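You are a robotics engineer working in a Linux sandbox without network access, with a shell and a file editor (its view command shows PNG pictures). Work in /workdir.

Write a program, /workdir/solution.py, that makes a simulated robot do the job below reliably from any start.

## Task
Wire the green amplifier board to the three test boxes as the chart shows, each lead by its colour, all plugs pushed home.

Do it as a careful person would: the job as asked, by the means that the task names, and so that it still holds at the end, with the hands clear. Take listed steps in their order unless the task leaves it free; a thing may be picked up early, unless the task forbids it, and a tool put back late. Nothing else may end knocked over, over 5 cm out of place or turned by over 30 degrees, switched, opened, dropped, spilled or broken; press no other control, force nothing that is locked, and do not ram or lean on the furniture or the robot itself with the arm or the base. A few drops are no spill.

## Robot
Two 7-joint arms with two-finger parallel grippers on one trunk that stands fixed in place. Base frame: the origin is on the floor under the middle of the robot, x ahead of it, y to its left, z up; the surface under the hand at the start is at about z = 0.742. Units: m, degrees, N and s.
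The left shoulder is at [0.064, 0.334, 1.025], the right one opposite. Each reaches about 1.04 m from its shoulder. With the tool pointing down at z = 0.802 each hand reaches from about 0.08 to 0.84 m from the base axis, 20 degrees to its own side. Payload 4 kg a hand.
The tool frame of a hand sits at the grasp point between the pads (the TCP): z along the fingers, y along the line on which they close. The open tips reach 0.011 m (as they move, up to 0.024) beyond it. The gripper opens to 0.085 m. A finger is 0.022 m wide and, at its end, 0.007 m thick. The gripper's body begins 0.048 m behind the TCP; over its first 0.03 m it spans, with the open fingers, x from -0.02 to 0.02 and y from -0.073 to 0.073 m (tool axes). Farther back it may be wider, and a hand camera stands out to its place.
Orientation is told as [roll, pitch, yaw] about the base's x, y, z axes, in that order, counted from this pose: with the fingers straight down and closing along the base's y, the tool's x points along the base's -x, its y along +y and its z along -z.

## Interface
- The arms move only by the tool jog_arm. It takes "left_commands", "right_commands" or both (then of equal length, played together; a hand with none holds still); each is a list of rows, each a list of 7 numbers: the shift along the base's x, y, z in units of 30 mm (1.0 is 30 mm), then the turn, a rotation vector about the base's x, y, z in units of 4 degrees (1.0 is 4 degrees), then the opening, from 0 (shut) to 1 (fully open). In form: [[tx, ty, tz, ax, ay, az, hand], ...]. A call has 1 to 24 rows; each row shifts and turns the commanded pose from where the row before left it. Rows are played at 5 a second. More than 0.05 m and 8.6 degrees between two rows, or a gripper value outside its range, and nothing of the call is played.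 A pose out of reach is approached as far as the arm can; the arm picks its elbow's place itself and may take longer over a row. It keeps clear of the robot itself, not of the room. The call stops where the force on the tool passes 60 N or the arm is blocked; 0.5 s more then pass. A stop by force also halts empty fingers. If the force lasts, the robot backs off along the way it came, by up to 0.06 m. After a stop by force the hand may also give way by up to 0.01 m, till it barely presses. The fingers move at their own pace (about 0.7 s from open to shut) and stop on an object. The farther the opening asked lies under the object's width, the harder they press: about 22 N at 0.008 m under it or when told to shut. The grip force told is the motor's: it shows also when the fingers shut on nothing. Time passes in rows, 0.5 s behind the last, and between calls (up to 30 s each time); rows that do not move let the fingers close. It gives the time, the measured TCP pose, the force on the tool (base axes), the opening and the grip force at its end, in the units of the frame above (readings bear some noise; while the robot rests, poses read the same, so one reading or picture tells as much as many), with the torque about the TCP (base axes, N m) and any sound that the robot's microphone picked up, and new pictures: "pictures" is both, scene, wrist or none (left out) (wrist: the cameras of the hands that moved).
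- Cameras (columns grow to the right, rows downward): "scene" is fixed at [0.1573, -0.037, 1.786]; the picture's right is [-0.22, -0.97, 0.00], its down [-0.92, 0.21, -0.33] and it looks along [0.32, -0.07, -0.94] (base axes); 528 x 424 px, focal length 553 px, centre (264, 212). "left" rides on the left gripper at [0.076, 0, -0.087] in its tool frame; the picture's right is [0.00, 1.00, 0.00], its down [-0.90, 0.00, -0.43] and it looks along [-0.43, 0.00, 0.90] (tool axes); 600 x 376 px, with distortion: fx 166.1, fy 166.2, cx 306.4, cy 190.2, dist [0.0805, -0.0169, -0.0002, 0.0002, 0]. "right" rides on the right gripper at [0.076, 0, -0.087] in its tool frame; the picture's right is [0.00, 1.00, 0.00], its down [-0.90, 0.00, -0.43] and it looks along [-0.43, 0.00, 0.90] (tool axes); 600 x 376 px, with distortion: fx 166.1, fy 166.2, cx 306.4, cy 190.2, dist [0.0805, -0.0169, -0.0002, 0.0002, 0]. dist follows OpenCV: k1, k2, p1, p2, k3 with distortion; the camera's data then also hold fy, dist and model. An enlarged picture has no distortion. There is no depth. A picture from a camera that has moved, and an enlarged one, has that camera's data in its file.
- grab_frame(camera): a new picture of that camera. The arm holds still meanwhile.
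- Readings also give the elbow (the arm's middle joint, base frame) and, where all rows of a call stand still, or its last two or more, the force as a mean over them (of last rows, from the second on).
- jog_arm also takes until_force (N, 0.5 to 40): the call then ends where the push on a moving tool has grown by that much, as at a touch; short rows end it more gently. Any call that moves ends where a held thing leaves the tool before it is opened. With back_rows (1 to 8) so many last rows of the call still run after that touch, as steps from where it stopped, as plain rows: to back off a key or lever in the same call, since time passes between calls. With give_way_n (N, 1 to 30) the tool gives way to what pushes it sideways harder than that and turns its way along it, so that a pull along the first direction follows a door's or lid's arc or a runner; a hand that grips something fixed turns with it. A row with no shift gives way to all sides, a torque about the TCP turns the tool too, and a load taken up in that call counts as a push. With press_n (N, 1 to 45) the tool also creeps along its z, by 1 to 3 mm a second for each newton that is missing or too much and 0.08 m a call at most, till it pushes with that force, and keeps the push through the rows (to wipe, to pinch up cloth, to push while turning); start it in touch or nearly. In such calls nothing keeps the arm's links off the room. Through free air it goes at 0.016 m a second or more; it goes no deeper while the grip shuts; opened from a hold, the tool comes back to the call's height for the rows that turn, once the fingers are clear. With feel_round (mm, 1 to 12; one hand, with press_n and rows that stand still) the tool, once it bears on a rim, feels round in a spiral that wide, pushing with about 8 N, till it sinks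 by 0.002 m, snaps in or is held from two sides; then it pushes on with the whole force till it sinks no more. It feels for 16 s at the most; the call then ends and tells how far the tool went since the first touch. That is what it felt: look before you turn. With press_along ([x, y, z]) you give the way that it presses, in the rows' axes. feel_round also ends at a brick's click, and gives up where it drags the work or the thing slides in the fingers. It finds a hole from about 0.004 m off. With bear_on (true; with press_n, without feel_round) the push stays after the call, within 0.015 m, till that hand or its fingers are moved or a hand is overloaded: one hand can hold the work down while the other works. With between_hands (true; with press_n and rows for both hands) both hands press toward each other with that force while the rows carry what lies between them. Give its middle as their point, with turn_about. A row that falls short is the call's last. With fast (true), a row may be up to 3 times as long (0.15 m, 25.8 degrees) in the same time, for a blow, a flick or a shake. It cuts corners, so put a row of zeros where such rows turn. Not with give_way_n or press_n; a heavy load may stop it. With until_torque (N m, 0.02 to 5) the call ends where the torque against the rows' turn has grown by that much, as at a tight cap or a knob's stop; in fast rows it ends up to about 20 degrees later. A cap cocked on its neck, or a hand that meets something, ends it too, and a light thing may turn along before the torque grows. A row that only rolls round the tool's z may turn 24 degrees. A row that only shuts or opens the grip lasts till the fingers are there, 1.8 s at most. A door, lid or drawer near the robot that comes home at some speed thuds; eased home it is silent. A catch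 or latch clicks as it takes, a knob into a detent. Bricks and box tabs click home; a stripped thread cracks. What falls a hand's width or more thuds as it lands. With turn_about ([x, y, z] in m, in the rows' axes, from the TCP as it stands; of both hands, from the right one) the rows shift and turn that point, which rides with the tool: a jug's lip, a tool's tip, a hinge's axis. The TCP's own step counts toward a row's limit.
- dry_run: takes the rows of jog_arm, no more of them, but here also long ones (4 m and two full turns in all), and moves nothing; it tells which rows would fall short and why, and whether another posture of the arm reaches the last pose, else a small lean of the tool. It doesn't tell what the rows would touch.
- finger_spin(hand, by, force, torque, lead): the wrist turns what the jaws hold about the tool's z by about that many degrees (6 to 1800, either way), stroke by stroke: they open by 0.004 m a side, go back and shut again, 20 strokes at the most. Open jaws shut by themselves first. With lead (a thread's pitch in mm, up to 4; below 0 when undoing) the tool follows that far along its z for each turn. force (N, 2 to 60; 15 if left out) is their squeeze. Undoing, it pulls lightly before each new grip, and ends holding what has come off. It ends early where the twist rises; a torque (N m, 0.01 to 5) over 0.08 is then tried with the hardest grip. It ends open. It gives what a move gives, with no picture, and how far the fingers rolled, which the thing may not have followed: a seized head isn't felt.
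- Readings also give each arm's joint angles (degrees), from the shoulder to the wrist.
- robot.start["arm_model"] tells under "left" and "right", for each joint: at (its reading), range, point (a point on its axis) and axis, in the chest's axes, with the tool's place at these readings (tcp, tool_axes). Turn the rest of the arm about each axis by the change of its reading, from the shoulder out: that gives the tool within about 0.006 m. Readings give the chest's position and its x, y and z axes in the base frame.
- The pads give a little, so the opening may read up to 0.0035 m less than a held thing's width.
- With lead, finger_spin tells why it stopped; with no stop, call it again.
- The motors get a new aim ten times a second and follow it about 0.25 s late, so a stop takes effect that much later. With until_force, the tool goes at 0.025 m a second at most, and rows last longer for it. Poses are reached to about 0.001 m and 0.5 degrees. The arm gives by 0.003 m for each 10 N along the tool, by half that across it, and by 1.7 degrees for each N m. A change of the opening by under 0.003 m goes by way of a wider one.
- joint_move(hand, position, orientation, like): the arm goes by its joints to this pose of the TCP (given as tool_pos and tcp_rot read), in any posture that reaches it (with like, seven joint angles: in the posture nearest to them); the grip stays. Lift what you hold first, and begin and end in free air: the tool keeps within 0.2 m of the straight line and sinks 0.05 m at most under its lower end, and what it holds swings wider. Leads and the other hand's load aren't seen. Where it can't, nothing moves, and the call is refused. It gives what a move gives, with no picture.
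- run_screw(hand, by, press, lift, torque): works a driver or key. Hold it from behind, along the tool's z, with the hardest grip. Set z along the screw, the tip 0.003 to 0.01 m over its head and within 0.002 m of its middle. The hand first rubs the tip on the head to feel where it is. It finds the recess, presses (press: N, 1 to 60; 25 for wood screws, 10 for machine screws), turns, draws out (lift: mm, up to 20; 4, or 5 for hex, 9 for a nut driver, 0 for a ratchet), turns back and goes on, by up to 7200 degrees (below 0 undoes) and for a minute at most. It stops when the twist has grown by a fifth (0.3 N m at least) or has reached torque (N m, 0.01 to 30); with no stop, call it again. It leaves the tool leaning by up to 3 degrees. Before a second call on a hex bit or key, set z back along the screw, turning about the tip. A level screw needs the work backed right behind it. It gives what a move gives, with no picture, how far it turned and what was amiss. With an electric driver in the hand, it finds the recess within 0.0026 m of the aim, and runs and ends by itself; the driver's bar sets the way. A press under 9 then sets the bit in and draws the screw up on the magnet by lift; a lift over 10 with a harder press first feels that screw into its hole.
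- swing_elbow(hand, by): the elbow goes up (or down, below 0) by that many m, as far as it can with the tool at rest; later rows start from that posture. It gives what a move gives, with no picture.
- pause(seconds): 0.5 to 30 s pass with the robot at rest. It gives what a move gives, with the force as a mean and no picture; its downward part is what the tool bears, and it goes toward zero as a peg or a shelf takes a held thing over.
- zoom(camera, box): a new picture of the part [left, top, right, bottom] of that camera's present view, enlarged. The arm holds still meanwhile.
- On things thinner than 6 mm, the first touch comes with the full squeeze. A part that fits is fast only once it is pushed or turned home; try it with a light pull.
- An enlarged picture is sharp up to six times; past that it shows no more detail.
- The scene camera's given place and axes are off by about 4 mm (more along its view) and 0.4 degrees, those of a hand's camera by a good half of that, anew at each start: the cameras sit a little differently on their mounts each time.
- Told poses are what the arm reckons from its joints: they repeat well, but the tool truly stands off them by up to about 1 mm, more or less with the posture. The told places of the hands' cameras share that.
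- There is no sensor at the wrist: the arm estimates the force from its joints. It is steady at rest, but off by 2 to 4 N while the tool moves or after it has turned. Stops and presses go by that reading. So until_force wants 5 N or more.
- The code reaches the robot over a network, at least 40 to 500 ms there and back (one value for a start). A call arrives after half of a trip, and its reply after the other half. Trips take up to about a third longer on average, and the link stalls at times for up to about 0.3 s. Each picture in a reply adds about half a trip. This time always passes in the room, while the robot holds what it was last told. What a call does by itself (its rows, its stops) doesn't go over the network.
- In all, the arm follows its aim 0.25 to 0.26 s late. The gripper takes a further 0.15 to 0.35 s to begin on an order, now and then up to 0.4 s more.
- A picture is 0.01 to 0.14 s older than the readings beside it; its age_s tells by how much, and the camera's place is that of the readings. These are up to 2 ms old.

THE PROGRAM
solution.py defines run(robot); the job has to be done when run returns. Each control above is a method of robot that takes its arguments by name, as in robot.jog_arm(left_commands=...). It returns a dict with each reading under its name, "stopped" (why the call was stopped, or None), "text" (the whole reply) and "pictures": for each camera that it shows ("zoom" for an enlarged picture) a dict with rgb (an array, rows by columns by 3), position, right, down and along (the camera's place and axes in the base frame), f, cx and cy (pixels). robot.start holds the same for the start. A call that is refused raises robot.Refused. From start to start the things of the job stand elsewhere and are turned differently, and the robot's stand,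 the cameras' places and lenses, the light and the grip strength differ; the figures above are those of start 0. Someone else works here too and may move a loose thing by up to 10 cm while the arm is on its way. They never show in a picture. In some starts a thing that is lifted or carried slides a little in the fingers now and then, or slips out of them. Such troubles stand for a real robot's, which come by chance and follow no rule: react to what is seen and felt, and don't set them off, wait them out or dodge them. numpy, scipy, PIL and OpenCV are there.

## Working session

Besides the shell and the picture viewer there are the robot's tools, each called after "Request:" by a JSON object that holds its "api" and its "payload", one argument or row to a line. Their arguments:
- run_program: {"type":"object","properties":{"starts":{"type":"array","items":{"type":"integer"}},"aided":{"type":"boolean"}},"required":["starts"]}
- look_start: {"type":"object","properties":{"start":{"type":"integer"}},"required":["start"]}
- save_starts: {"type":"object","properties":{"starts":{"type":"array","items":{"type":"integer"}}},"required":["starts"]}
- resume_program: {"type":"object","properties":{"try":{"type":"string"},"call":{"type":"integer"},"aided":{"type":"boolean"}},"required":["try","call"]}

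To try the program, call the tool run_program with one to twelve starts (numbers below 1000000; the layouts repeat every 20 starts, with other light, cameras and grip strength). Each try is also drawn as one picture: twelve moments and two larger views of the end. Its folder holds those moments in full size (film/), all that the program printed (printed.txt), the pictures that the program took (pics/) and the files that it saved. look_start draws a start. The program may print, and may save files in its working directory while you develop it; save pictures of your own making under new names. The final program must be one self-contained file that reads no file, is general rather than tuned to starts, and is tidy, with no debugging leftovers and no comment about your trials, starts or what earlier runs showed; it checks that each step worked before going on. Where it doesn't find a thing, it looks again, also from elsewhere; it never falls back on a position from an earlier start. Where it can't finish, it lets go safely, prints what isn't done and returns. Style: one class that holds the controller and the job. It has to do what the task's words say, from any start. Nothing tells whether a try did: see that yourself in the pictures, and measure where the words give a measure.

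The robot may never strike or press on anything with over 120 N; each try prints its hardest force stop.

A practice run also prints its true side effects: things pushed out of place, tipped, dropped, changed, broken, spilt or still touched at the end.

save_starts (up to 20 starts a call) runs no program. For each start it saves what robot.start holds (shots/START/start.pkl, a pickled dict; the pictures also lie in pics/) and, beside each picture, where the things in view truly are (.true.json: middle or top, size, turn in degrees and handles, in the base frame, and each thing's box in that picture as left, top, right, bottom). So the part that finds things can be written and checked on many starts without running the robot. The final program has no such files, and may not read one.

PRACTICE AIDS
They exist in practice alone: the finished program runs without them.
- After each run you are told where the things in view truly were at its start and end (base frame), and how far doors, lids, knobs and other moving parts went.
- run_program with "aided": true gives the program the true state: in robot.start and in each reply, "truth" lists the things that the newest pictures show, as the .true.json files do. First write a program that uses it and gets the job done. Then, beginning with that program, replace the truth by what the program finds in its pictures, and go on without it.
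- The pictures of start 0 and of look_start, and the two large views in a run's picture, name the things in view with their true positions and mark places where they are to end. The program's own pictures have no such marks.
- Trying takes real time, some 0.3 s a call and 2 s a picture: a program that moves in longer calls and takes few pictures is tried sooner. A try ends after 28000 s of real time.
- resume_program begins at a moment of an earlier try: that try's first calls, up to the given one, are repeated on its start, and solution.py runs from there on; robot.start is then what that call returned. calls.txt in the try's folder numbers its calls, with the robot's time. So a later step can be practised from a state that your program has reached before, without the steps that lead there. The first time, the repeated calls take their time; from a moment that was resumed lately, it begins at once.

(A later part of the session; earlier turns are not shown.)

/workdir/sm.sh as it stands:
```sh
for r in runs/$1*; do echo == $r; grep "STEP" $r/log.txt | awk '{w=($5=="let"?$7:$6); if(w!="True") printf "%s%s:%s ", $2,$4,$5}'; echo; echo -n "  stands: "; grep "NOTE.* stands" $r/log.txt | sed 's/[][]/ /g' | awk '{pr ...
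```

Request:
{"api": "run_program", "payload": {
  "starts": [61,62,63,64,65,66,67,73,77,78,87,93]
}}

```text
start 61: the program ran to its end; ended at 1338 s after 567 calls; force stops 0; side effects: none; picture: runs/028_start61/film.png
truly, at the start (base frame, m): red test lead middle [0.557, -0.318, 0.744]; red plug middle [0.462, -0.301, 0.747], turned 91.0 degrees; red plug middle [0.462, -0.337, 0.747], turned 91.0 degrees; black test lead middle [0.625, 0.192, 0.744]; black plug middle [0.544, 0.245, 0.747], turned 67.0 degrees; black plug middle [0.53, 0.212, 0.747], turned 67.0 degrees; yellow test lead middle [0.576, -0.403, 0.744]; yellow plug middle [0.482, -0.383, 0.747], turned 90.0 degrees; yellow plug middle [0.481, -0.419, 0.747], turned 90.0 degrees; green test lead middle [0.772, 0.1, 0.744]; green plug middle [0.677, 0.087, 0.747], turned 108.0 degrees; green plug middle [0.688, 0.053, 0.747], turned 108.0 degrees; blue test lead middle [0.538, 0.152, 0.744]; blue plug middle [0.442, 0.151, 0.747], turned 101.0 degrees; blue plug middle [0.449, 0.116, 0.747], turned 101.0 degrees; white test lead middle [0.653, -0.445, 0.744]
truly, at the end (base frame, m): red test lead middle [0.637, 0.007, 0.824]; red plug middle [0.6, -0.063, 0.789], turned 174.0 degrees; red plug middle [0.67, -0.009, 0.809], turned 139.0 degrees; black test lead middle [0.664, -0.107, 0.836]; black plug middle [0.67, -0.047, 0.809], turned 51.0 degrees; black plug middle [0.6, -0.177, 0.789], turned 117.0 degrees; yellow test lead middle [0.665, -0.055, 0.822]; yellow plug middle [0.67, -0.101, 0.809], turned 134.0 degrees; yellow plug middle [0.6, -0.025, 0.789], turned 171.0 degrees; green test lead middle [0.635, -0.076, 0.853]; green plug middle [0.6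, -0.101, 0.789], turned 114.0 degrees; green plug middle [0.67, -0.139, 0.809], turned 66.0 degrees; blue test lead middle [0.643, -0.193, 0.843]; blue plug middle [0.6, -0.139, 0.789], turned 131.0 degrees; blue plug middle [0.67, -0.193, 0.809], turned 53.0 degrees; white test lead middle [0.647, -0.182, 0.845]
red True 258.3; yellow True 444.4; green True 638.4; blue True 835.1; white True 1129.8; black True 1337.7; All six leads are plugged in.

start 62: the program ran to its end; ended at 1367 s after 558 calls; force stops 0; side effects: none; picture: runs/028_start62/film.png
truly, at the start (base frame, m): red test lead middle [0.539, -0.259, 0.744]; red plug middle [0.445, -0.238, 0.747], turned 88.0 degrees; red plug middle [0.444, -0.274, 0.747], turned 88.0 degrees; black test lead middle [0.525, 0.322, 0.744]; black plug middle [0.435, 0.288, 0.747], turned 121.0 degrees; black plug middle [0.453, 0.258, 0.747], turned 121.0 degrees; yellow test lead middle [0.391, -0.265, 0.744]; yellow plug middle [0.307, -0.232, 0.747], turned 112.0 degrees; yellow plug middle [0.32, -0.265, 0.747], turned 112.0 degrees; green test lead middle [0.579, 0.144, 0.744]; green plug middle [0.482, 0.144, 0.747], turned 100.0 degrees; green plug middle [0.489, 0.109, 0.747], turned 100.0 degrees; blue test lead middle [0.448, 0.15, 0.744]; blue plug middle [0.367, 0.154, 0.747], turned 74.0 degrees; blue plug middle [0.356, 0.119, 0.747], turned 74.0 degrees; white test lead middle [0.56, -0.442, 0.744]
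truly, at the end (base frame, m): red test lead middle [0.487, 0.057, 0.825]; red plug middle [0.45, -0.013, 0.789], turned 174.0 degrees; red plug middle [0.52, 0.041, 0.809], turned 147.0 degrees; black test lead middle [0.516, -0.054, 0.828]; black plug middle [0.52, 0.003, 0.809], turned 70.0 degrees; black plug middle [0.45, -0.127, 0.789], turned 103.0 degrees; yellow test lead middle [0.523, -0.004, 0.824]; yellow plug middle [0.45, 0.025, 0.789], turned 147.0 degrees; yellow plug middle [0.52, -0.051, 0.809], turned 168.0 degrees; green test lead middle [0.496, -0.03, 0.829]; green plug middle [0.45, -0.051, 0.789], turned 77.0 degrees; green plug middle [0.52, -0.088, 0.809], turned 79.0 degrees; blue test lead middle [0.519, -0.093, 0.844]; blue plug middle [0.45, -0.089, 0.789], turned 44.0 degrees; blue plug middle [0.52, -0.143, 0.809], turned 85.0 degrees; white test lead middle [0.485, -0.147, 0.817]
red True 274.2; yellow True 506.9; green True 711.5; blue True 915.4; white True 1138.2; black True 1366.5; All six leads are plugged in.

start 63: the program ran to its end; ended at 1241 s after 532 calls; force stops 0; side effects: none; picture: runs/028_start63/film.png
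truly, at the start (base frame, m): red test lead middle [0.507, -0.294, 0.744]; red plug middle [0.448, -0.235, 0.747], turned 105.0 degrees; red plug middle [0.457, -0.269, 0.747], turned 105.0 degrees; black test lead middle [0.694, 0.212, 0.744]; black plug middle [0.6, 0.188, 0.747], turned 115.0 degrees; black plug middle [0.615, 0.155, 0.747], turned 115.0 degrees; yellow test lead middle [0.542, -0.408, 0.744]; yellow plug middle [0.445, -0.417, 0.747], turned 106.0 degrees; yellow plug middle [0.455, -0.451, 0.747], turned 106.0 degrees; green test lead middle [0.593, 0.04, 0.748]; green plug middle [0.498, 0.027, 0.747], turned 110.0 degrees; green plug middle [0.511, -0.007, 0.747], turned 110.0 degrees; blue test lead middle [0.702, 0.04, 0.744]; blue plug middle [0.625, 0.098, 0.747], turned 63.0 degrees; blue plug middle [0.609, 0.066, 0.747], turned 63.0 degrees; white test lead middle [0.632, -0.402, 0.746]
truly, at the end (base frame, m): red test lead middle [0.645, -0.043, 0.835]; red plug middle [0.6, -0.113, 0.789], turned 147.0 degrees; red plug middle [0.67, -0.059, 0.809], turned 108.0 degrees; black test lead middle [0.66, -0.15, 0.833]; black plug middle [0.67, -0.097, 0.809], turned 46.0 degrees; black plug middle [0.6, -0.227, 0.789], turned 124.0 degrees; yellow test lead middle [0.667, -0.103, 0.82]; yellow plug middle [0.67, -0.151, 0.809], turned 148.0 degrees; yellow plug middle [0.6, -0.075, 0.789], turned 163.0 degrees; green test lead middle [0.614, -0.186, 0.813]; green plug middle [0.6, -0.151, 0.789], turned 161.0 degrees; green plug middle [0.67, -0.189, 0.809], turned 42.0 degrees; blue test lead middle [0.671, -0.2, 0.829]; blue plug middle [0.67, -0.243, 0.809], turned 67.0 degrees; blue plug middle [0.6, -0.189, 0.789], turned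 123.0 degrees; white test lead middle [0.663, -0.266, 0.88]
red True 229.3; yellow True 422.5; green True 669.6; blue True 847.4; white True 1050.9; black True 1241.1; All six leads are plugged in.

start 64: the program ran to its end; ended at 1373 s after 632 calls; force stops 0; side effects: none; picture: runs/028_start64/film.png
truly, at the start (base frame, m): red test lead middle [0.48, -0.288, 0.748]; red plug middle [0.407, -0.223, 0.747], turned 58.0 degrees; red plug middle [0.39, -0.255, 0.747], turned 60.0 degrees; black test lead middle [0.49, 0.192, 0.744]; black plug middle [0.403, 0.234, 0.747], turned 75.0 degrees; black plug middle [0.394, 0.199, 0.747], turned 75.0 degrees; yellow test lead middle [0.527, -0.348, 0.745]; yellow plug middle [0.431, -0.347, 0.748], turned 101.0 degrees; yellow plug middle [0.436, -0.383, 0.747], turned 101.0 degrees; green test lead middle [0.552, 0.051, 0.744]; green plug middle [0.459, 0.073, 0.747], turned 87.0 degrees; green plug middle [0.457, 0.038, 0.747], turned 87.0 degrees; blue test lead middle [0.671, 0.121, 0.744]; blue plug middle [0.576, 0.136, 0.747], turned 91.0 degrees; blue plug middle [0.577, 0.1, 0.747], turned 91.0 degrees; white test lead middle [0.513, -0.454, 0.744]
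truly, at the end (base frame, m): red test lead middle [0.581, 0.008, 0.829]; red plug middle [0.549, -0.062, 0.789], turned 168.0 degrees; red plug middle [0.618, -0.011, 0.809], turned 164.0 degrees; black test lead middle [0.575, -0.084, 0.83]; black plug middle [0.55, -0.176, 0.789], turned 90.0 degrees; black plug middle [0.619, -0.049, 0.809], turned 37.0 degrees; yellow test lead middle [0.566, -0.087, 0.819]; yellow plug middle [0.548, -0.024, 0.789], turned -15.0 degrees; yellow plug middle [0.62, -0.101, 0.809], turned -60.0 degrees; green test lead middle [0.608, -0.08, 0.84]; green plug middle [0.549, -0.1, 0.789], turned 62.0 degrees; green plug middle [0.62, -0.139, 0.809], turned 74.0 degrees; blue test lead middle [0.621, -0.152, 0.829]; blue plug middle [0.62, -0.193, 0.809], turned 74.0 degrees; blue plug middle [0.549, -0.138, 0.789], turned 119.0 degrees; white test lead middle [0.596, -0.182, 0.843]
red True 233.4; yellow True 411.4; green True 692.7; blue True 899.5; white True 1128.0; black True 1372.9; All six leads are plugged in.

start 65: the program ran to its end; ended at 1314 s after 620 calls; force stops 0; side effects: none; picture: runs/028_start65/film.png
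truly, at the start (base frame, m): red test lead middle [0.465, -0.31, 0.749]; red plug middle [0.402, -0.236, 0.747], turned -142.0 degrees; red plug middle [0.39, -0.26, 0.747], turned -121.0 degrees; black test lead middle [0.52, 0.202, 0.744]; black plug middle [0.424, 0.216, 0.747], turned 93.0 degrees; black plug middle [0.426, 0.18, 0.747], turned 93.0 degrees; yellow test lead middle [0.492, -0.391, 0.747]; yellow plug middle [0.408, -0.34, 0.748], turned -128.0 degrees; yellow plug middle [0.411, -0.364, 0.749], turned -96.0 degrees; green test lead middle [0.496, 0.025, 0.744]; green plug middle [0.416, 0.078, 0.748], turned 68.0 degrees; green plug middle [0.402, 0.044, 0.748], turned 68.0 degrees; blue test lead middle [0.707, 0.197, 0.744]; blue plug middle [0.61, 0.192, 0.747], turned 104.0 degrees; blue plug middle [0.619, 0.157, 0.747], turned 104.0 degrees; white test lead middle [0.687, -0.431, 0.744]
truly, at the end (base frame, m): red test lead middle [0.584, -0.005, 0.824]; red plug middle [0.618, 0.051, 0.809], turned -125.0 degrees; red plug middle [0.521, -0.016, 0.789], turned 31.0 degrees; black test lead middle [0.567, -0.036, 0.838]; black plug middle [0.539, -0.128, 0.789], turned 92.0 degrees; black plug middle [0.619, 0.013, 0.809], turned 46.0 degrees; yellow test lead middle [0.554, -0.043, 0.822]; yellow plug middle [0.62, -0.051, 0.809], turned -59.0 degrees; yellow plug middle [0.515, 0.022, 0.789], turned 22.0 degrees; green test lead middle [0.556, -0.062, 0.854]; green plug middle [0.527, -0.053, 0.789], turned 115.0 degrees; green plug middle [0.62, -0.089, 0.809], turned 42.0 degrees; blue test lead middle [0.598, -0.078, 0.844]; blue plug middle [0.533, -0.091, 0.789], turned 70.0 degrees; blue plug middle [0.62, -0.143, 0.809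], turned 76.0 degrees; white test lead middle [0.583, -0.142, 0.82]
red True 265.4; yellow True 446.9; green True 705.2; blue True 887.2; white True 1081.1; black True 1313.8; All six leads are plugged in.

start 66: the program ran to its end; ended at 1354 s after 575 calls; force stops 0; side effects: none; picture: runs/028_start66/film.png
truly, at the start (base frame, m): red test lead middle [0.734, -0.316, 0.744]; red plug middle [0.643, -0.282, 0.747], turned 80.0 degrees; red plug middle [0.637, -0.317, 0.747], turned 80.0 degrees; black test lead middle [0.684, 0.248, 0.744]; black plug middle [0.589, 0.261, 0.747], turned 93.0 degrees; black plug middle [0.59, 0.225, 0.747], turned 93.0 degrees; yellow test lead middle [0.563, -0.303, 0.744]; yellow plug middle [0.466, -0.31, 0.747], turned 105.0 degrees; yellow plug middle [0.475, -0.344, 0.747], turned 105.0 degrees; green test lead middle [0.725, 0.051, 0.744]; green plug middle [0.637, 0.089, 0.747], turned 77.0 degrees; green plug middle [0.628, 0.054, 0.747], turned 77.0 degrees; blue test lead middle [0.582, 0.145, 0.744]; blue plug middle [0.486, 0.13, 0.747], turned 109.0 degrees; blue plug middle [0.498, 0.096, 0.747], turned 109.0 degrees; white test lead middle [0.535, -0.412, 0.744]
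truly, at the end (base frame, m): red test lead middle [0.618, 0.012, 0.828]; red plug middle [0.6, -0.063, 0.789], turned -178.0 degrees; red plug middle [0.654, 0.001, 0.809], turned 147.0 degrees; black test lead middle [0.662, -0.096, 0.835]; black plug middle [0.668, -0.035, 0.809], turned 52.0 degrees; black plug middle [0.6, -0.177, 0.789], turned 109.0 degrees; yellow test lead middle [0.668, -0.039, 0.828]; yellow plug middle [0.6, -0.025, 0.789], turned 175.0 degrees; yellow plug middle [0.67, -0.101, 0.809], turned 170.0 degrees; green test lead middle [0.675, -0.107, 0.841]; green plug middle [0.6, -0.101, 0.789], turned 38.0 degrees; green plug middle [0.67, -0.139, 0.809], turned 59.0 degrees; blue test lead middle [0.664, -0.194, 0.838]; blue plug middle [0.6, -0.139, 0.789], turned 109.0 degrees; blue plug middle [0.67, -0.193, 0.809], turned 66.0 degrees; white test lead middle [0.662, -0.23, 0.88]
red True 256.8; yellow True 460.3; green True 672.4; blue True 863.7; white True 1132.6; black True 1354.1; All six leads are plugged in.

start 67: the program ran to its end; ended at 2109 s after 724 calls; force stops 0; side effects: none; picture: runs/028_start67/film.png
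truly, at the start (base frame, m): red test lead middle [0.51, -0.4, 0.744]; red plug middle [0.433, -0.342, 0.747], turned 64.0 degrees; red plug middle [0.417, -0.374, 0.747], turned 64.0 degrees; black test lead middle [0.707, 0.104, 0.744]; black plug middle [0.63, 0.162, 0.747], turned 63.0 degrees; black plug middle [0.614, 0.13, 0.747], turned 63.0 degrees; yellow test lead middle [0.592, -0.461, 0.745]; yellow plug middle [0.519, -0.397, 0.748], turned 61.0 degrees; yellow plug middle [0.501, -0.429, 0.747], turned 60.0 degrees; green test lead middle [0.487, -0.068, 0.744]; green plug middle [0.398, -0.032, 0.748], turned 78.0 degrees; green plug middle [0.39, -0.067, 0.747], turned 78.0 degrees; blue test lead middle [0.609, 0.091, 0.744]; blue plug middle [0.512, 0.101, 0.747], turned 107.0 degrees; blue plug middle [0.522, 0.067, 0.747], turned 107.0 degrees; white test lead middle [0.696, -0.524, 0.744]
truly, at the end (base frame, m): red test lead middle [0.581, -0.041, 0.826]; red plug middle [0.545, -0.113, 0.789], turned 175.0 degrees; red plug middle [0.62, -0.059, 0.809], turned 141.0 degrees; black test lead middle [0.455, 0.375, 0.759]; black plug middle [0.51, 0.444, 0.749], turned -103.0 degrees; black plug middle [0.453, 0.371, 0.747], turned -60.0 degrees; yellow test lead middle [0.611, -0.102, 0.824]; yellow plug middle [0.62, -0.151, 0.809], turned 145.0 degrees; yellow plug middle [0.544, -0.075, 0.789], turned 160.0 degrees; green test lead middle [0.628, -0.163, 0.825]; green plug middle [0.62, -0.189, 0.809], turned 84.0 degrees; green plug middle [0.547, -0.151, 0.789], turned 99.0 degrees; blue test lead middle [0.618, -0.204, 0.828]; blue plug middle [0.617, -0.253, 0.809], turned 64.0 degrees; blue plug middle [0.547, -0.189, 0.789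], turned 135.0 degrees; white test lead middle [0.594, -0.237, 0.841]
red True 236.0; yellow True 472.8; green True 676.7; blue True 871.5; white True 1069.7; capped

start 73: the program ran to its end; ended at 1209 s after 548 calls; force stops 0; side effects: none; picture: runs/028_start73/film.png
truly, at the start (base frame, m): red test lead middle [0.497, -0.221, 0.744]; red plug middle [0.402, -0.197, 0.747], turned 93.0 degrees; red plug middle [0.404, -0.233, 0.747], turned 93.0 degrees; black test lead middle [0.707, 0.22, 0.744]; black plug middle [0.619, 0.259, 0.747], turned 76.0 degrees; black plug middle [0.611, 0.224, 0.747], turned 76.0 degrees; yellow test lead middle [0.516, -0.373, 0.75]; yellow plug middle [0.428, -0.337, 0.747], turned 79.0 degrees; yellow plug middle [0.421, -0.373, 0.747], turned 79.0 degrees; green test lead middle [0.487, 0.088, 0.744]; green plug middle [0.392, 0.102, 0.747], turned 92.0 degrees; green plug middle [0.393, 0.066, 0.747], turned 92.0 degrees; blue test lead middle [0.563, 0.151, 0.744]; blue plug middle [0.494, 0.218, 0.747], turned 56.0 degrees; blue plug middle [0.474, 0.188, 0.747], turned 56.0 degrees; white test lead middle [0.621, -0.357, 0.744]
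truly, at the end (base frame, m): red test lead middle [0.586, 0.052, 0.823]; red plug middle [0.549, -0.021, 0.789], turned 173.0 degrees; red plug middle [0.62, 0.041, 0.809], turned 150.0 degrees; black test lead middle [0.606, -0.057, 0.843]; black plug middle [0.62, 0.003, 0.809], turned 48.0 degrees; black plug middle [0.545, -0.135, 0.789], turned 108.0 degrees; yellow test lead middle [0.618, -0.005, 0.82]; yellow plug middle [0.62, -0.051, 0.809], turned 144.0 degrees; yellow plug middle [0.551, 0.017, 0.789], turned 173.0 degrees; green test lead middle [0.606, -0.035, 0.83]; green plug middle [0.548, -0.059, 0.789], turned 62.0 degrees; green plug middle [0.62, -0.089, 0.809], turned 82.0 degrees; blue test lead middle [0.596, -0.076, 0.851]; blue plug middle [0.546, -0.097, 0.789], turned 119.0 degrees; blue plug middle [0.62, -0.143, 0.809], turned 69.0 degrees; white test lead middle [0.599, -0.137, 0.853]
red True 241.7; yellow True 412.9; green True 609.0; blue True 791.6; white True 984.0; black True 1208.7; All six leads are plugged in.

start 77: the program ran to its end; ended at 1268 s after 577 calls; force stops 0; side effects: none; picture: runs/028_start77/film.png
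truly, at the start (base frame, m): red test lead middle [0.575, -0.265, 0.744]; red plug middle [0.483, -0.246, 0.747], turned 84.0 degrees; red plug middle [0.48, -0.282, 0.747], turned 84.0 degrees; black test lead middle [0.588, 0.203, 0.749]; black plug middle [0.525, 0.276, 0.747], turned -142.0 degrees; black plug middle [0.511, 0.25, 0.748], turned -115.0 degrees; yellow test lead middle [0.695, -0.277, 0.744]; yellow plug middle [0.601, -0.3, 0.747], turned 115.0 degrees; yellow plug middle [0.616, -0.333, 0.747], turned 115.0 degrees; green test lead middle [0.758, 0.149, 0.744]; green plug middle [0.664, 0.132, 0.747], turned 111.0 degrees; green plug middle [0.676, 0.098, 0.747], turned 111.0 degrees; blue test lead middle [0.636, 0.211, 0.746]; blue plug middle [0.55, 0.199, 0.748], turned 114.0 degrees; blue plug middle [0.54, 0.18, 0.747], turned 105.0 degrees; white test lead middle [0.603, -0.385, 0.744]
truly, at the end (base frame, m): red test lead middle [0.642, -0.034, 0.82]; red plug middle [0.634, -0.141, 0.759], turned -143.0 degrees; red plug middle [0.668, 0.04, 0.809], turned 105.0 degrees; black test lead middle [0.649, -0.046, 0.834]; black plug middle [0.669, 0.002, 0.809], turned 56.0 degrees; black plug middle [0.594, -0.128, 0.789], turned 118.0 degrees; yellow test lead middle [0.661, -0.005, 0.829]; yellow plug middle [0.67, -0.051, 0.809], turned 134.0 degrees; yellow plug middle [0.597, 0.024, 0.789], turned 174.0 degrees; green test lead middle [0.654, -0.03, 0.829]; green plug middle [0.595, -0.052, 0.789], turned 96.0 degrees; green plug middle [0.67, -0.089, 0.809], turned 69.0 degrees; blue test lead middle [0.65, -0.078, 0.841]; blue plug middle [0.595, -0.09, 0.789], turned 67.0 degrees; blue plug middle [0.67, -0.143, 0.809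], turned 72.0 degrees; white test lead middle [0.66, -0.15, 0.873]
red True 251.5; yellow True 432.8; green True 645.0; blue True 882.2; white True 1058.4; black True 1268.0; Not done: a plug that was heard to come out again

start 78: the program ran to its end; ended at 1222 s after 581 calls; force stops 0; side effects: none; picture: runs/028_start78/film.png
truly, at the start (base frame, m): red test lead middle [0.58, -0.281, 0.744]; red plug middle [0.505, -0.222, 0.747], turned 63.0 degrees; red plug middle [0.489, -0.254, 0.747], turned 63.0 degrees; black test lead middle [0.616, 0.224, 0.744]; black plug middle [0.52, 0.214, 0.747], turned 106.0 degrees; black plug middle [0.53, 0.18, 0.747], turned 106.0 degrees; yellow test lead middle [0.74, -0.275, 0.744]; yellow plug middle [0.646, -0.298, 0.747], turned 115.0 degrees; yellow plug middle [0.662, -0.331, 0.747], turned 115.0 degrees; green test lead middle [0.594, 0.038, 0.744]; green plug middle [0.509, 0.084, 0.747], turned 72.0 degrees; green plug middle [0.498, 0.049, 0.747], turned 72.0 degrees; blue test lead middle [0.789, 0.16, 0.744]; blue plug middle [0.707, 0.21, 0.747], turned 69.0 degrees; blue plug middle [0.694, 0.177, 0.747], turned 69.0 degrees; white test lead middle [0.678, -0.372, 0.744]
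truly, at the end (base frame, m): red test lead middle [0.677, 0.063, 0.833]; red plug middle [0.624, -0.007, 0.789], turned -172.0 degrees; red plug middle [0.728, 0.044, 0.809], turned 129.0 degrees; black test lead middle [0.708, -0.048, 0.838]; black plug middle [0.728, 0.006, 0.811], turned 52.0 degrees; black plug middle [0.645, -0.119, 0.789], turned 116.0 degrees; yellow test lead middle [0.698, 0.013, 0.832]; yellow plug middle [0.617, 0.031, 0.789], turned -160.0 degrees; yellow plug middle [0.72, -0.051, 0.809], turned 153.0 degrees; green test lead middle [0.69, -0.025, 0.845]; green plug middle [0.631, -0.044, 0.789], turned 104.0 degrees; green plug middle [0.72, -0.088, 0.809], turned 58.0 degrees; blue test lead middle [0.703, -0.113, 0.824]; blue plug middle [0.72, -0.143, 0.809], turned 90.0 degrees; blue plug middle [0.638, -0.082, 0.789], turned 80.0 degrees; white test lead middle [0.695, -0.124, 0.842]
red True 230.5; yellow True 405.8; green True 582.3; blue True 776.2; white True 992.8; black True 1222.5; All six leads are plugged in.

start 87: the program ran to its end; ended at 1203 s after 534 calls; force stops 0; side effects: none; picture: runs/028_start87/film.png
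truly, at the start (base frame, m): red test lead middle [0.51, -0.4, 0.744]; red plug middle [0.433, -0.342, 0.747], turned 64.0 degrees; red plug middle [0.417, -0.374, 0.747], turned 64.0 degrees; black test lead middle [0.707, 0.104, 0.744]; black plug middle [0.63, 0.162, 0.747], turned 63.0 degrees; black plug middle [0.614, 0.13, 0.747], turned 63.0 degrees; yellow test lead middle [0.593, -0.461, 0.745]; yellow plug middle [0.519, -0.397, 0.748], turned 61.0 degrees; yellow plug middle [0.501, -0.428, 0.747], turned 60.0 degrees; green test lead middle [0.487, -0.068, 0.744]; green plug middle [0.398, -0.032, 0.748], turned 78.0 degrees; green plug middle [0.39, -0.067, 0.747], turned 78.0 degrees; blue test lead middle [0.609, 0.092, 0.744]; blue plug middle [0.511, 0.101, 0.747], turned 107.0 degrees; blue plug middle [0.522, 0.067, 0.747], turned 107.0 degrees; white test lead middle [0.696, -0.524, 0.744]
truly, at the end (base frame, m): red test lead middle [0.577, -0.039, 0.833]; red plug middle [0.545, -0.113, 0.789], turned -178.0 degrees; red plug middle [0.62, -0.059, 0.809], turned 119.0 degrees; black test lead middle [0.614, -0.151, 0.829]; black plug middle [0.62, -0.097, 0.809], turned 52.0 degrees; black plug middle [0.548, -0.227, 0.789], turned 119.0 degrees; yellow test lead middle [0.61, -0.104, 0.822]; yellow plug middle [0.62, -0.151, 0.809], turned 142.0 degrees; yellow plug middle [0.544, -0.075, 0.789], turned 165.0 degrees; green test lead middle [0.628, -0.162, 0.825]; green plug middle [0.62, -0.189, 0.809], turned 85.0 degrees; green plug middle [0.546, -0.151, 0.789], turned 98.0 degrees; blue test lead middle [0.618, -0.201, 0.842]; blue plug middle [0.618, -0.253, 0.809], turned 61.0 degrees; blue plug middle [0.547, -0.189, 0.789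], turned 134.0 degrees; white test lead middle [0.597, -0.242, 0.825]
red True 237.9; yellow True 415.9; green True 609.2; blue True 810.5; white True 1009.9; black True 1202.8; All six leads are plugged in.

start 93: the program ran to its end; ended at 1366 s after 524 calls; force stops 0; side effects: none; picture: runs/028_start93/film.png
truly, at the start (base frame, m): red test lead middle [0.497, -0.221, 0.744]; red plug middle [0.402, -0.197, 0.747], turned 93.0 degrees; red plug middle [0.404, -0.233, 0.747], turned 93.0 degrees; black test lead middle [0.707, 0.22, 0.744]; black plug middle [0.619, 0.259, 0.747], turned 76.0 degrees; black plug middle [0.611, 0.224, 0.747], turned 76.0 degrees; yellow test lead middle [0.516, -0.373, 0.75]; yellow plug middle [0.428, -0.337, 0.747], turned 79.0 degrees; yellow plug middle [0.421, -0.373, 0.747], turned 79.0 degrees; green test lead middle [0.487, 0.088, 0.744]; green plug middle [0.392, 0.102, 0.747], turned 92.0 degrees; green plug middle [0.393, 0.066, 0.747], turned 92.0 degrees; blue test lead middle [0.563, 0.151, 0.744]; blue plug middle [0.494, 0.218, 0.747], turned 56.0 degrees; blue plug middle [0.474, 0.188, 0.747], turned 56.0 degrees; white test lead middle [0.621, -0.357, 0.744]
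truly, at the end (base frame, m): red test lead middle [0.586, 0.054, 0.825]; red plug middle [0.549, -0.021, 0.789], turned -172.0 degrees; red plug middle [0.62, 0.041, 0.809], turned 148.0 degrees; black test lead middle [0.612, -0.066, 0.846]; black plug middle [0.62, 0.003, 0.809], turned 65.0 degrees; black plug middle [0.545, -0.135, 0.789], turned 105.0 degrees; yellow test lead middle [0.619, -0.004, 0.819]; yellow plug middle [0.62, -0.051, 0.809], turned 139.0 degrees; yellow plug middle [0.551, 0.017, 0.789], turned -178.0 degrees; green test lead middle [0.618, -0.061, 0.827]; green plug middle [0.62, -0.089, 0.809], turned 87.0 degrees; green plug middle [0.548, -0.059, 0.789], turned 113.0 degrees; blue test lead middle [0.602, -0.08, 0.849]; blue plug middle [0.546, -0.097, 0.789], turned 68.0 degrees; blue plug middle [0.62, -0.143, 0.809], turned 76.0 degrees; white test lead middle [0.606, -0.14, 0.86]
red True 289.9; yellow True 502.4; green True 725.6; blue True 926.7; white True 1151.5; black True 1365.9; All six leads are plugged in.
```

```bash
cd /workdir && bash sm.sh 028; cat f.sh; cat t_f.py
```

```text
== runs/028_start61
[380]white:take [429]white:first 
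  stands: 0.49/0.1 0.43/-1.6 0.43/-1.5 0.37/-1.5 0.46/-0.5 0.37/-1.2 0.44/-0.3 0.39/-1.5 0.29/2.4 0.30/-1.8 0.32/0.1 0.49/-0.4 0.34/-1.6 
  heard:  12 HEARD snap 
1
      1  stopped in row 9 (right hand): the force on the tool changed by as much as was asked; the
== runs/028_start62

  stands: 0.47/-0.1 0.41/-1.4 0.43/-2.4 0.38/-1.6 0.42/-0.4 0.42/-1.9 0.42/-0.1 0.38/-2.5 0.26/-1.7 0.28/-1.8 0.46/-0.4 0.35/-1.5 
  heard:  12 HEARD snap 1 HEARD thud 
0
      1  stopped in row 7 (left hand): the force on the tool changed by as much as was asked; the 
== runs/028_start63

  stands: 0.50/0.3 0.45/-1.6 0.44/-1.7 0.34/-2.0 0.38/-0.4 0.37/-1.5 0.44/0.6 0.41/-1.4 0.30/-1.8 0.31/-1.7 0.46/-0.3 0.39/-1.3 
  heard:  12 HEARD snap 1 HEARD thud 
1
== runs/028_start64
[267]green:first [441]white:take [605]black:second 
  stands: 0.46/-0.4 0.43/-1.8 0.44/-0.3 0.41/-1.1 0.32/2.3 0.42/0.1 0.39/-1.4 0.48/-0.7 0.34/-1.6 0.27/-1.9 0.23/-1.8 0.46/-0.4 0.22/-1.4 0.28/1.7 
  heard:  12 HEARD snap 1 HEARD thud 
1
      1  stopped in row 9 (right hand): the force on the tool changed by as much as was asked; the
== runs/028_start65

  stands: 0.50/0.2 0.39/-1.0 0.47/-0.8 0.39/-1.4 0.41/-0.1 0.41/-0.7 0.50/0.5 0.36/-1.5 0.24/-2.2 0.32/0.3 0.53/-0.1 0.29/0.4 
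  heard:  12 HEARD snap 
0
      4  stopped in row 7 (left hand): the force on the tool changed by as much as was asked; the 
      1  stopped in row 8 (right hand): the force on the tool changed by as much as was asked; the
== runs/028_start66
[441]white:first 
  stands: 0.47/-0.0 0.44/-2.2 0.43/-1.1 0.35/-1.5 0.43/-0.3 0.36/-1.3 0.47/-0.2 0.38/-1.4 0.32/2.2 0.28/-2.0 0.32/0.4 0.48/0.2 0.28/-1.4 
  heard:  12 HEARD snap 1 HEARD thud 
1
      1  stopped in row 7 (right hand): the force on the tool changed by as much as was asked; the
== runs/028_start67
[543]black:take [557]black:pick [596]black:pick [634]black:pick [672]black:pick [722]black:pick 
  stands: 0.49/-0.6 0.42/-1.7 0.46/-1.0 0.39/-1.7 0.44/0.0 0.42/-0.7 0.47/-0.4 0.37/-1.4 0.27/-1.9 0.31/-0.3 
  heard:  10 HEARD snap 3 HEARD thud 
0
      1  stopped in row 7 (right hand): the force on the tool changed by as much as was asked; the
      1  stopped in row 9 (right hand): the force on the tool changed by as much as was asked; the
      1  stopped in row 9 (right hand): the held thing left the tool; the commanded pose is now th
== runs/028_start73
[521]black:second 
  stands: 0.48/-0.5 0.43/-1.1 0.43/-1.5 0.41/-1.4 0.46/-0.8 0.36/-1.7 0.50/-0.4 0.39/-1.8 0.24/-1.8 0.28/-2.4 0.53/0.1 0.38/3.1 0.16/-2.0 
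  heard:  12 HEARD snap 
0
== runs/028_start77
[306]blue:pick 
  stands: 0.49/0.1 0.33/-2.3 0.42/-1.8 0.41/-2.2 0.44/-1.9 0.39/-1.3 0.39/-0.3 0.35/-1.7 0.29/-0.7 0.31/0.3 0.48/0.2 0.21/-1.6 
  heard:  1 HEARD pop 12 HEARD snap 2 HEARD thud 
0
      1  stopped in row 5 (left hand): the force on the tool changed by as much as was asked; the 
      1  stopped in row 9 (right hand): the force on the tool changed by as much as was asked; the
== runs/028_start78
[323]blue:take [555]black:second 
  stands: 0.48/-0.8 0.42/-1.4 0.42/-0.8 0.41/-2.1 0.47/-0.9 0.43/-1.3 0.49/-0.8 0.37/-1.4 0.27/-2.3 0.27/-1.2 0.49/-0.3 0.20/3.3 0.27/-1.4 
  heard:  12 HEARD snap 3 HEARD thud 
1
      1  stopped in row 9 (right hand): the force on the tool changed by as much as was asked; the
== runs/028_start87

  stands: 0.47/-1.0 0.47/-0.1 0.41/-2.2 0.38/-1.7 0.43/-0.1 0.41/-1.2 0.47/-0.2 0.40/-1.0 0.29/-2.3 0.32/0.1 0.49/-0.4 0.38/-2.2 
  heard:  12 HEARD snap 
0
      1  stopped in row 7 (left hand): the force on the tool changed by as much as was asked; the 
      1  stopped in row 9 (right hand): the force on the tool changed by as much as was asked; the
== runs/028_start93

  stands: 0.46/-0.2 0.37/-1.3 0.42/-1.8 0.36/-1.6 0.47/-0.1 0.39/-1.1 0.46/-0.1 0.35/-1.6 0.22/-1.8 0.27/-0.3 0.50/-0.3 0.31/-1.0 
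  heard:  12 HEARD snap 1 HEARD thud 
1
f () 
{ 
    awk -v a="$2" -v b="$3" 'match($0,/\[[0-9]+\]/){n=substr($0,RSTART+1,RLENGTH-2)+0} n>=a&&n<=b{print}' runs/$1/log.txt | sed 's/; the commanded pose.*//; s/ q \[[^]]*\]//; s/stopped in row//' | cut -c1-${4:-200}
}
import re,glob,collections,numpy as np
D=collections.defaultdict(list); big=[]
for f in sorted(glob.glob('runs/02[457]_start*/log.txt')):
    ph=None; key=None
    for l in open(f):
        m=re.match(r'>> (\w+) \[(.*)\] \[',l)
        if m:
            w=m[2].replace('[','').replace(']','').split(); key=(m[1],)+(tuple(w[1:3]) if m[1]=='plug_in' else ()); ph='approach'; 
        if l.startswith('NOTE') and ' ring ' in l and ph=='approach': ph='low'
        if l.startswith('NOTE') and ' grip ' in l and ph=='low': ph='in'
        if l.startswith('NOTE') and ' stands ' in l: ph='leave'
        m=re.match(r'  \[(\d+)\] t\S+ (\w+) ([lr]) \[(.*?)\] \[.*?\] F \[(.*?)\]',l)
        if m and key:
            F=np.array(eval(m[5])); n=np.linalg.norm(F)
            if key[0]=='plug_in' and ph!='in':
                D[key[1:]+(ph,)].append((round(float(n),1),f[5:8]+'_'+f[14:16],int(m[1]),m[3]))
            elif key[0]!='plug_in' and n>9: big.append((f[5:8]+'_'+f[14:16],int(m[1]),key[0],m[2],m[3],F.tolist()))
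for k in sorted(D):
    v=sorted(D[k],reverse=True); print(*k,[x for x in v[:4] if x[0]>6.5])
for b in big[:30]: print(b)
```

```bash
cd /workdir && . ./f.sh; grep -n "HEARD pop" -B14 -A4 runs/028_start77/log.txt | sed 's/; the commanded pose.*//; s/ q \[[^]]*\]//' | cut -c1-200; echo; grep "STEP\|^>>" runs/028_start77/log.txt | cut -c1-120 | tail -30
```

```text
160-NOTE [104] grip right 0.5893 [0.0056 0.0006 0.0181] [-0.5573  0.0053 -0.8303] 33.8716 0.0070 was 0.6077 0.5893
161-  [105] t235.5 jog_arm r [0.6697, 0.0373, 0.8506] [0.7, -34.2, 64.1] F [0.2, 2.6, 0.6] gap 0.012 
162-  [106] t237.4 jog_arm r [0.6697, 0.0367, 0.8405] [0.7, -34.2, 64.2] F [1.3, -2.2, 3.4] gap 0.012 
163-NOTE [106] depth 0.0055
164-  [107] t240.0 jog_arm r [0.6697, 0.0366, 0.8289] [0.5, -34.5, 64.3] F [-5.8, -6.6, 21.2] gap 0.012 
165-   HEARD snap
166-NOTE [107] pressed 21 0.0171 True
167-  [108] t240.7 jog_arm r [0.6697, 0.0367, 0.829] [0.6, -34.3, 64.3] F [-1.1, -4.3, 9.9] gap 0.012 
168-  [109] t241.5 jog_arm r [0.6698, 0.0367, 0.829] [0.6, -34.3, 64.3] F [1.0, -3.3, 4.5] gap 0.012 
169-  [110] pic p031_red_stands_proud right
170-NOTE [110] stands 0.3281 [ 0.     -0.     -0.0023]
171-  [111] t244.3 jog_arm r [0.6697, 0.0368, 0.8288] [0.7, -34.2, 64.3] F [3.2, -1.2, -1.0] gap 0.0244 
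172-  [112] t245.7 jog_arm r [0.6578, 0.0109, 0.8665] [0.6, -34.2, 64.3] F [3.4, -1.9, -3.0] gap 0.0244 
173-  [113] t247.4 jog_arm r [0.6583, 0.0116, 0.9308] [0.7, -34.2, 64.3] F [2.4, -1.3, -0.1] gap 0.0244 
174:   HEARD pop
175-  [114] t251.5 jog_arm r [0.4406, -0.3138, 1.1707] [0.0, -14.9, 36.2] F [2.6, -0.6, -1.2] gap 0.0244 
176-   HEARD thud
177-<< plug_in True cpu 3.0
178-NOTE [114] STEP red second True {'left': None, 'right': None}

>> take_hanging [left blue 0] [347]
NOTE [360] STEP blue take True {'left': 'upright', 'right': 'upright'}
>> plug_in [left blue [board 3] 0] [360]
NOTE [382] STEP blue first True {'left': None, 'right': 'upright'}
>> plug_in [right blue [box 4] 0] [382]
NOTE [398] STEP blue second True {'left': None, 'right': None}
>> pick [white] [398]
NOTE [409] STEP white pick True {'left': None, 'right': 'across'}
>> take_hanging [left white 0] [409]
NOTE [424] STEP white take True {'left': 'upright', 'right': 'across'}
>> let_hang [right] [424]
NOTE [428] STEP white let go True {'left': 'upright', 'right': None}
>> take_hanging [right white 0] [428]
NOTE [441] STEP white take True {'left': 'upright', 'right': 'upright'}
>> plug_in [right white [box 5] 0] [441]
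NOTE [460] STEP white first True {'left': 'upright', 'right': None}
>> plug_in [left white [board 5] 0] [460]
NOTE [478] STEP white second True {'left': None, 'right': None}
>> pick [black] [478]
NOTE [489] STEP black pick True {'left': 'across', 'right': None}
>> take_hanging [right black 0] [489]
NOTE [508] STEP black take True {'left': 'across', 'right': 'upright'}
>> let_hang [left] [508]
NOTE [514] STEP black let go True {'left': None, 'right': 'upright'}
>> take_hanging [left black 0] [514]
NOTE [527] STEP black take True {'left': 'upright', 'right': 'upright'}
>> plug_in [left black [board 4] 0] [527]
NOTE [550] STEP black first True {'left': None, 'right': 'upright'}
>> plug_in [right black [box 1] 0] [550]
NOTE [577] STEP black second True {'left': None, 'right': None}
```

View /workdir/runs/028_start77/film.png

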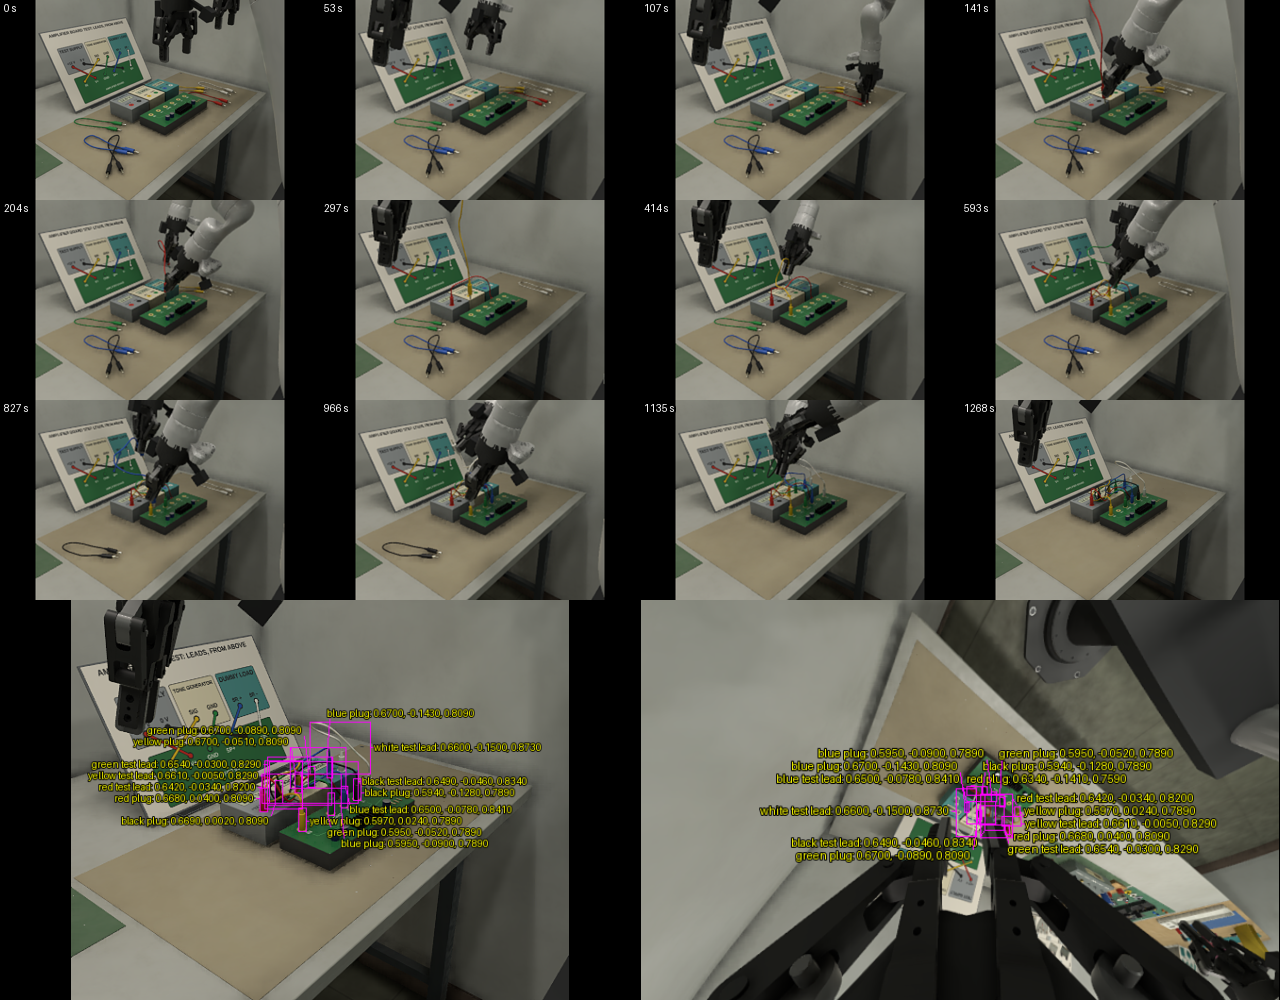

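```bash
cd /workdir && . ./f.sh; f 028_start77 62 106 190; ls runs/028_start77 | grep png | sed -n 22,34p; ls runs/028_start77/film | head -20
```

```text
  [62] t159.5 jog_arm l [0.4619, 0.1402, 1.0659] [-0.2, -20.3, 8.7] F [1.2, 0.7, -0.3] gap 0.012 
  [62] t159.5 jog_arm r [0.6017, 0.0497, 1.0649] [0.0, -60.0, 83.3] F [-3.0, 2.3, -1.9] gap 0.012 
  [63] t164.7 jog_arm l [0.4624, 0.1122, 1.1772] [0.2, -15.1, 7.5] F [-0.6, -1.7, 0.0] gap 0.012 
  [63] t164.7 jog_arm r [0.603, 0.0432, 1.1095] [0.0, -60.0, 82.8] F [1.4, -1.7, -0.9] gap 0.012 
  [64] t166.1 jog_arm r [0.6031, 0.0433, 1.1086] [0.0, -60.0, 82.8] F [1.3, -0.6, 0.2] gap 0.0504 
  [65] t167.2 jog_arm r [0.6031, -0.0273, 1.1291] [-0.2, -60.0, 82.8] F [3.6, -1.1, 0.5] gap 0.0504 
<< let_hang True cpu 0.0
NOTE [65] STEP red let go True {'left': 'upright', 'right': None}
>> take_hanging [right red 0] [65]
  [66] t168.0 jog_arm l [0.4634, 0.1118, 1.1784] [-0.1, -14.6, 7.6] F [-1.3, -1.3, -0.7] gap 0.012 
  [67] t169.6 jog_arm r [0.6034, -0.0268, 1.1286] [-0.1, -60.0, 82.7] F [2.3, -1.0, -0.1] gap 0.0044 
  [68] t172.1 jog_arm r [0.6106, 0.0644, 1.0125] [-0.2, -34.8, 107.4] F [1.6, -1.9, -1.2] gap 0.0044 
  [69] pic p023_red_find_hanging right
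  [70] t175.5 jog_arm r [0.4948, 0.0307, 1.0096] [0.5, -35.3, 107.5] F [1.6, -2.6, 1.0] gap 0.0044 
  [71] pic p024_red_find_hanging right
NOTE [71] hanging Plug(0.68,[0.5235 0.0989 0.9305],[-0.53  -0.041  0.847]) [ 0.0035 -0.0191  0.0085]
<< find_hanging Plug(0.68,[0.5235 0.0989 0.9305],[-0.53  -0.041  0.847]) cpu 4.5
NOTE [71] take [0 35.0000] 0.0446
  [72] t181.5 jog_arm r [0.5305, 0.0459, 0.9544] [-19.0, -26.4, 115.6] F [1.8, -1.6, -0.7] gap 0.0512 
  [73] t183.0 jog_arm r [0.5173, 0.0924, 0.9483] [-19.4, -26.5, 115.9] F [3.5, -4.3, -0.7] gap 0.0512 
  [74] t184.6 jog_arm r [0.517, 0.0925, 0.9481] [-19.4, -26.5, 115.9] F [3.5, -3.6, -1.0] gap 0.012 
  [75] pic p025_red_take_hanging right
NOTE [75] grip right 0.6299 [0.006  0.0003 0.0181] [-0.556   0.0096 -0.8311] 33.7845 0.0073 was 0.6299 0.6235
  [76] t189.8 jog_arm l [0.5013, 0.1434, 1.1612] [0.0, -25.2, 3.9] F [0.3, -0.7, 0.4] gap 0.012 
  [76] t189.8 jog_arm r [0.5583, 0.0749, 0.95] [-9.4, -27.2, 100.1] F [0.4, 1.3, 0.5] gap 0.012 
  [77] t192.6 jog_arm l [0.5091, 0.1769, 1.1165] [0.1, -25.1, 4.0] F [0.4, -0.3, 1.1] gap 0.012 
  [77] t192.6 jog_arm r [0.6004, 0.0578, 0.9517] [0.1, -24.7, 83.8] F [-3.1, -0.5, 1.7] gap 0.012 
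  [78] t197.4 jog_arm l [0.4603, 0.1678, 1.0221] [-0.1, -14.8, 10.2] F [0.0, 0.5, -0.1] gap 0.012 
  [78] t197.4 jog_arm r [0.6001, 0.058, 0.9529] [-0.4, -25.2, 84.0] F [2.3, 1.1, -0.8] gap 0.012 
<< take_hanging True cpu 7.9
NOTE [78] STEP red take True {'left': 'upright', 'right': 'upright'}
>> plug_in [left red [board 1] 0] [78]
NOTE [78] roll 0
  [79] t198.4 swing_elbow l [0.4603, 0.1673, 1.0224] [-0.1, -14.8, 10.2] F [-0.1, 0.6, 0.0] gap 0.012 
  [80] t200.1 jog_arm l [0.5366, 0.0768, 0.966] [-0.6, -24.9, 6.3] F [-0.9, 0.3, -1.3] gap 0.012 
  [80] t200.1 jog_arm r [0.6381, -0.0533, 0.9354] [0.8, -20.2, 65.8] F [2.9, 1.8, 0.3] gap 0.012 
  [81] t202.1 jog_arm l [0.6131, -0.0155, 0.9124] [-0.7, -35.2, 1.9] F [0.0, 2.2, -0.2] gap 0.012 
  [81] t202.1 jog_arm r [0.6784, -0.1651, 0.9174] [0.2, -14.6, 48.1] F [1.3, 0.9, 1.0] gap 0.012 
  [82] pic p026_red_aim left
NOTE [82] ring [-0.433  0.648  0.   ] 0.9554
  [83] t203.6 jog_arm l [0.5422, -0.0122, 0.8876] [-0.4, -35.3, -1.1] F [0.7, 1.4, 0.4] gap 0.012 
  [83] t203.6 jog_arm r [0.6773, -0.1648, 0.9174] [0.1, -15.1, 48.2] F [2.8, 1.2, 0.2] gap 0.012 
  [84] t204.4 swing_elbow l [0.5425, -0.0118, 0.8874] [-0.4, -35.3, -1.1] F [0.8, 1.2, -0.3] gap 0.012 
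  [85] t206.2 jog_arm l [0.5418, -0.0123, 0.834] [-0.8, -35.5, -1.4] F [-1.0, 1.0, 0.3] gap 0.012 
  [85] t206.2 jog_arm r [0.6772, -0.1646, 0.9174] [0.1, -15.1, 48.7] F [0.9, 2.3, -0.3] gap 0.012 
  [86] t207.8 jog_arm l [0.5912, -0.0139, 0.8336] [-0.8, -35.3, 1.4] F [-1.0, 0.6, -0.7] gap 0.012 
  [86] t207.8 jog_arm r [0.6767, -0.1639, 0.9173] [-0.4, -15.0, 48.8] F [3.7, 1.5, -0.9] gap 0.012 
  [87] t208.9 jog_arm l [0.5726, -0.0134, 0.8376] [-0.5, -35.1, 0.2] F [-0.2, 2.1, -1.4] gap 0.012 
  [87] t208.9 jog_arm r [0.6773, -0.1647, 0.9171] [0.1, -15.1, 48.2] F [2.4, 2.8, 1.0] gap 0.012 
  [88] pic p027_red_aim left
NOTE [88] ring [-2.3851 -0.3391 -0.    ] 0.9505
NOTE [88] grip left 0.5123 [-0.0096 -0.0011  0.0289] [-0.5817 -0.0117 -0.8133] 35.5747 0.0070 was 0.5325 0.5123
  [89] t211.9 jog_arm l [0.5738, -0.0133, 0.8295] [-0.8, -35.9, 0.4] F [0.5, 1.1, 0.2] gap 0.012 
  [89] t211.9 jog_arm r [0.6788, -0.1646, 0.9153] [0.1, -15.1, 48.2] F [3.4, 1.4, 1.2] gap 0.012 
  [90] t213.9 jog_arm l [0.5741, -0.0138, 0.8194] [-0.8, -36.0, 0.5] F [-2.5, 0.0, 2.7] gap 0.012 
NOTE [90] depth 0.0054
  [91] t216.5 jog_arm l [0.5744, -0.0141, 0.8074] [-1.2, -37.2, 1.0] F [-6.6, 3.6, 21.6] gap 0.012 
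   HEARD snap
NOTE [91] pressed 21 0.0169 True
  [92] t217.2 jog_arm l [0.5744, -0.0141, 0.8078] [-0.6, -36.3, 0.3] F [-3.4, 1.0, 9.5] gap 0.0116 
  [93] t218.0 jog_arm l [0.5743, -0.014, 0.8079] [-0.7, -36.2, 0.2] F [-0.9, -1.2, 4.1] gap 0.0116 
  [94] pic p028_red_stands_proud left
NOTE [94] stands 0.4876 [ 0.     -0.0005  0.0001]
  [95] t220.2 jog_arm l [0.5744, -0.0141, 0.8057] [-1.1, -35.7, 0.5] F [-1.5, -0.7, -0.1] gap 0.0244 
  [96] t221.6 jog_arm l [0.545, -0.013, 0.8469] [-1.1, -35.8, 0.5] F [-0.4, 0.8, -1.3] gap 0.0244 
  [97] t222.8 jog_arm l [0.5447, -0.0131, 0.9315] [-1.1, -35.7, 0.5] F [-1.0, -0.1, -0.7] gap 0.0244 
  [98] t226.0 jog_arm l [0.4601, 0.3797, 1.1006] [0.1, -14.9, 39.2] F [0.1, -0.3, -2.2] gap 0.0244 
<< plug_in True cpu 3.0
NOTE [98] STEP red first True {'left': None, 'right': 'upright'}
>> plug_in [right red [box 0] 0] [98]
NOTE [98] roll 0
  [99] t227.5 jog_arm r [0.6823, -0.0473, 0.9238] [0.7, -24.2, 56.7] F [2.1, 0.5, 1.3] gap 0.012 
  [100] t229.9 jog_arm r [0.6874, 0.0706, 0.9333] [0.8, -33.9, 65.8] F [0.9, 2.6, -0.5] gap 0.012 
  [101] pic p029_red_aim right
NOTE [101] ring [0.2938 2.4017 0.    ] 0.8519
  [102] t231.1 jog_arm r [0.6691, 0.0356, 0.9082] [1.0, -33.8, 63.9] F [1.2, 1.7, -0.5] gap 0.012 
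  [103] t232.7 jog_arm r [0.6706, 0.0362, 0.8576] [0.4, -33.5, 64.3] F [1.1, 0.5, -1.1] gap 0.012 
  [104] pic p030_red_aim right
NOTE [104] ring [-0.4492 -0.9857  0.    ] 0.9020
NOTE [104] grip right 0.5893 [0.0056 0.0006 0.0181] [-0.5573  0.0053 -0.8303] 33.8716 0.0070 was 0.6077 0.5893
  [105] t235.5 jog_arm r [0.6697, 0.0373, 0.8506] [0.7, -34.2, 64.1] F [0.2, 2.6, 0.6] gap 0.012 
  [106] t237.4 jog_arm r [0.6697, 0.0367, 0.8405] [0.7, -34.2, 64.2] F [1.3, -2.2, 3.4] gap 0.012 
NOTE [106] depth 0.0055
p021_red_find_hanging.png
p022_red_take_hanging.png
p023_red_find_hanging.png
p024_red_find_hanging.png
p025_red_take_hanging.png
p026_red_aim.png
p027_red_aim.png
p028_red_stands_proud.png
p029_red_aim.png
p030_red_aim.png
p031_red_stands_proud.png
p032_yel_pick.png
p033_yel_take_lying.png
00_0s.png
01_53s.png
02_107s.png
03_141s.png
04_204s.png
05_297s.png
06_414s.png
07_593s.png
08_827s.png
09_966s.png
10_1135s.png
11_1268s.png
```

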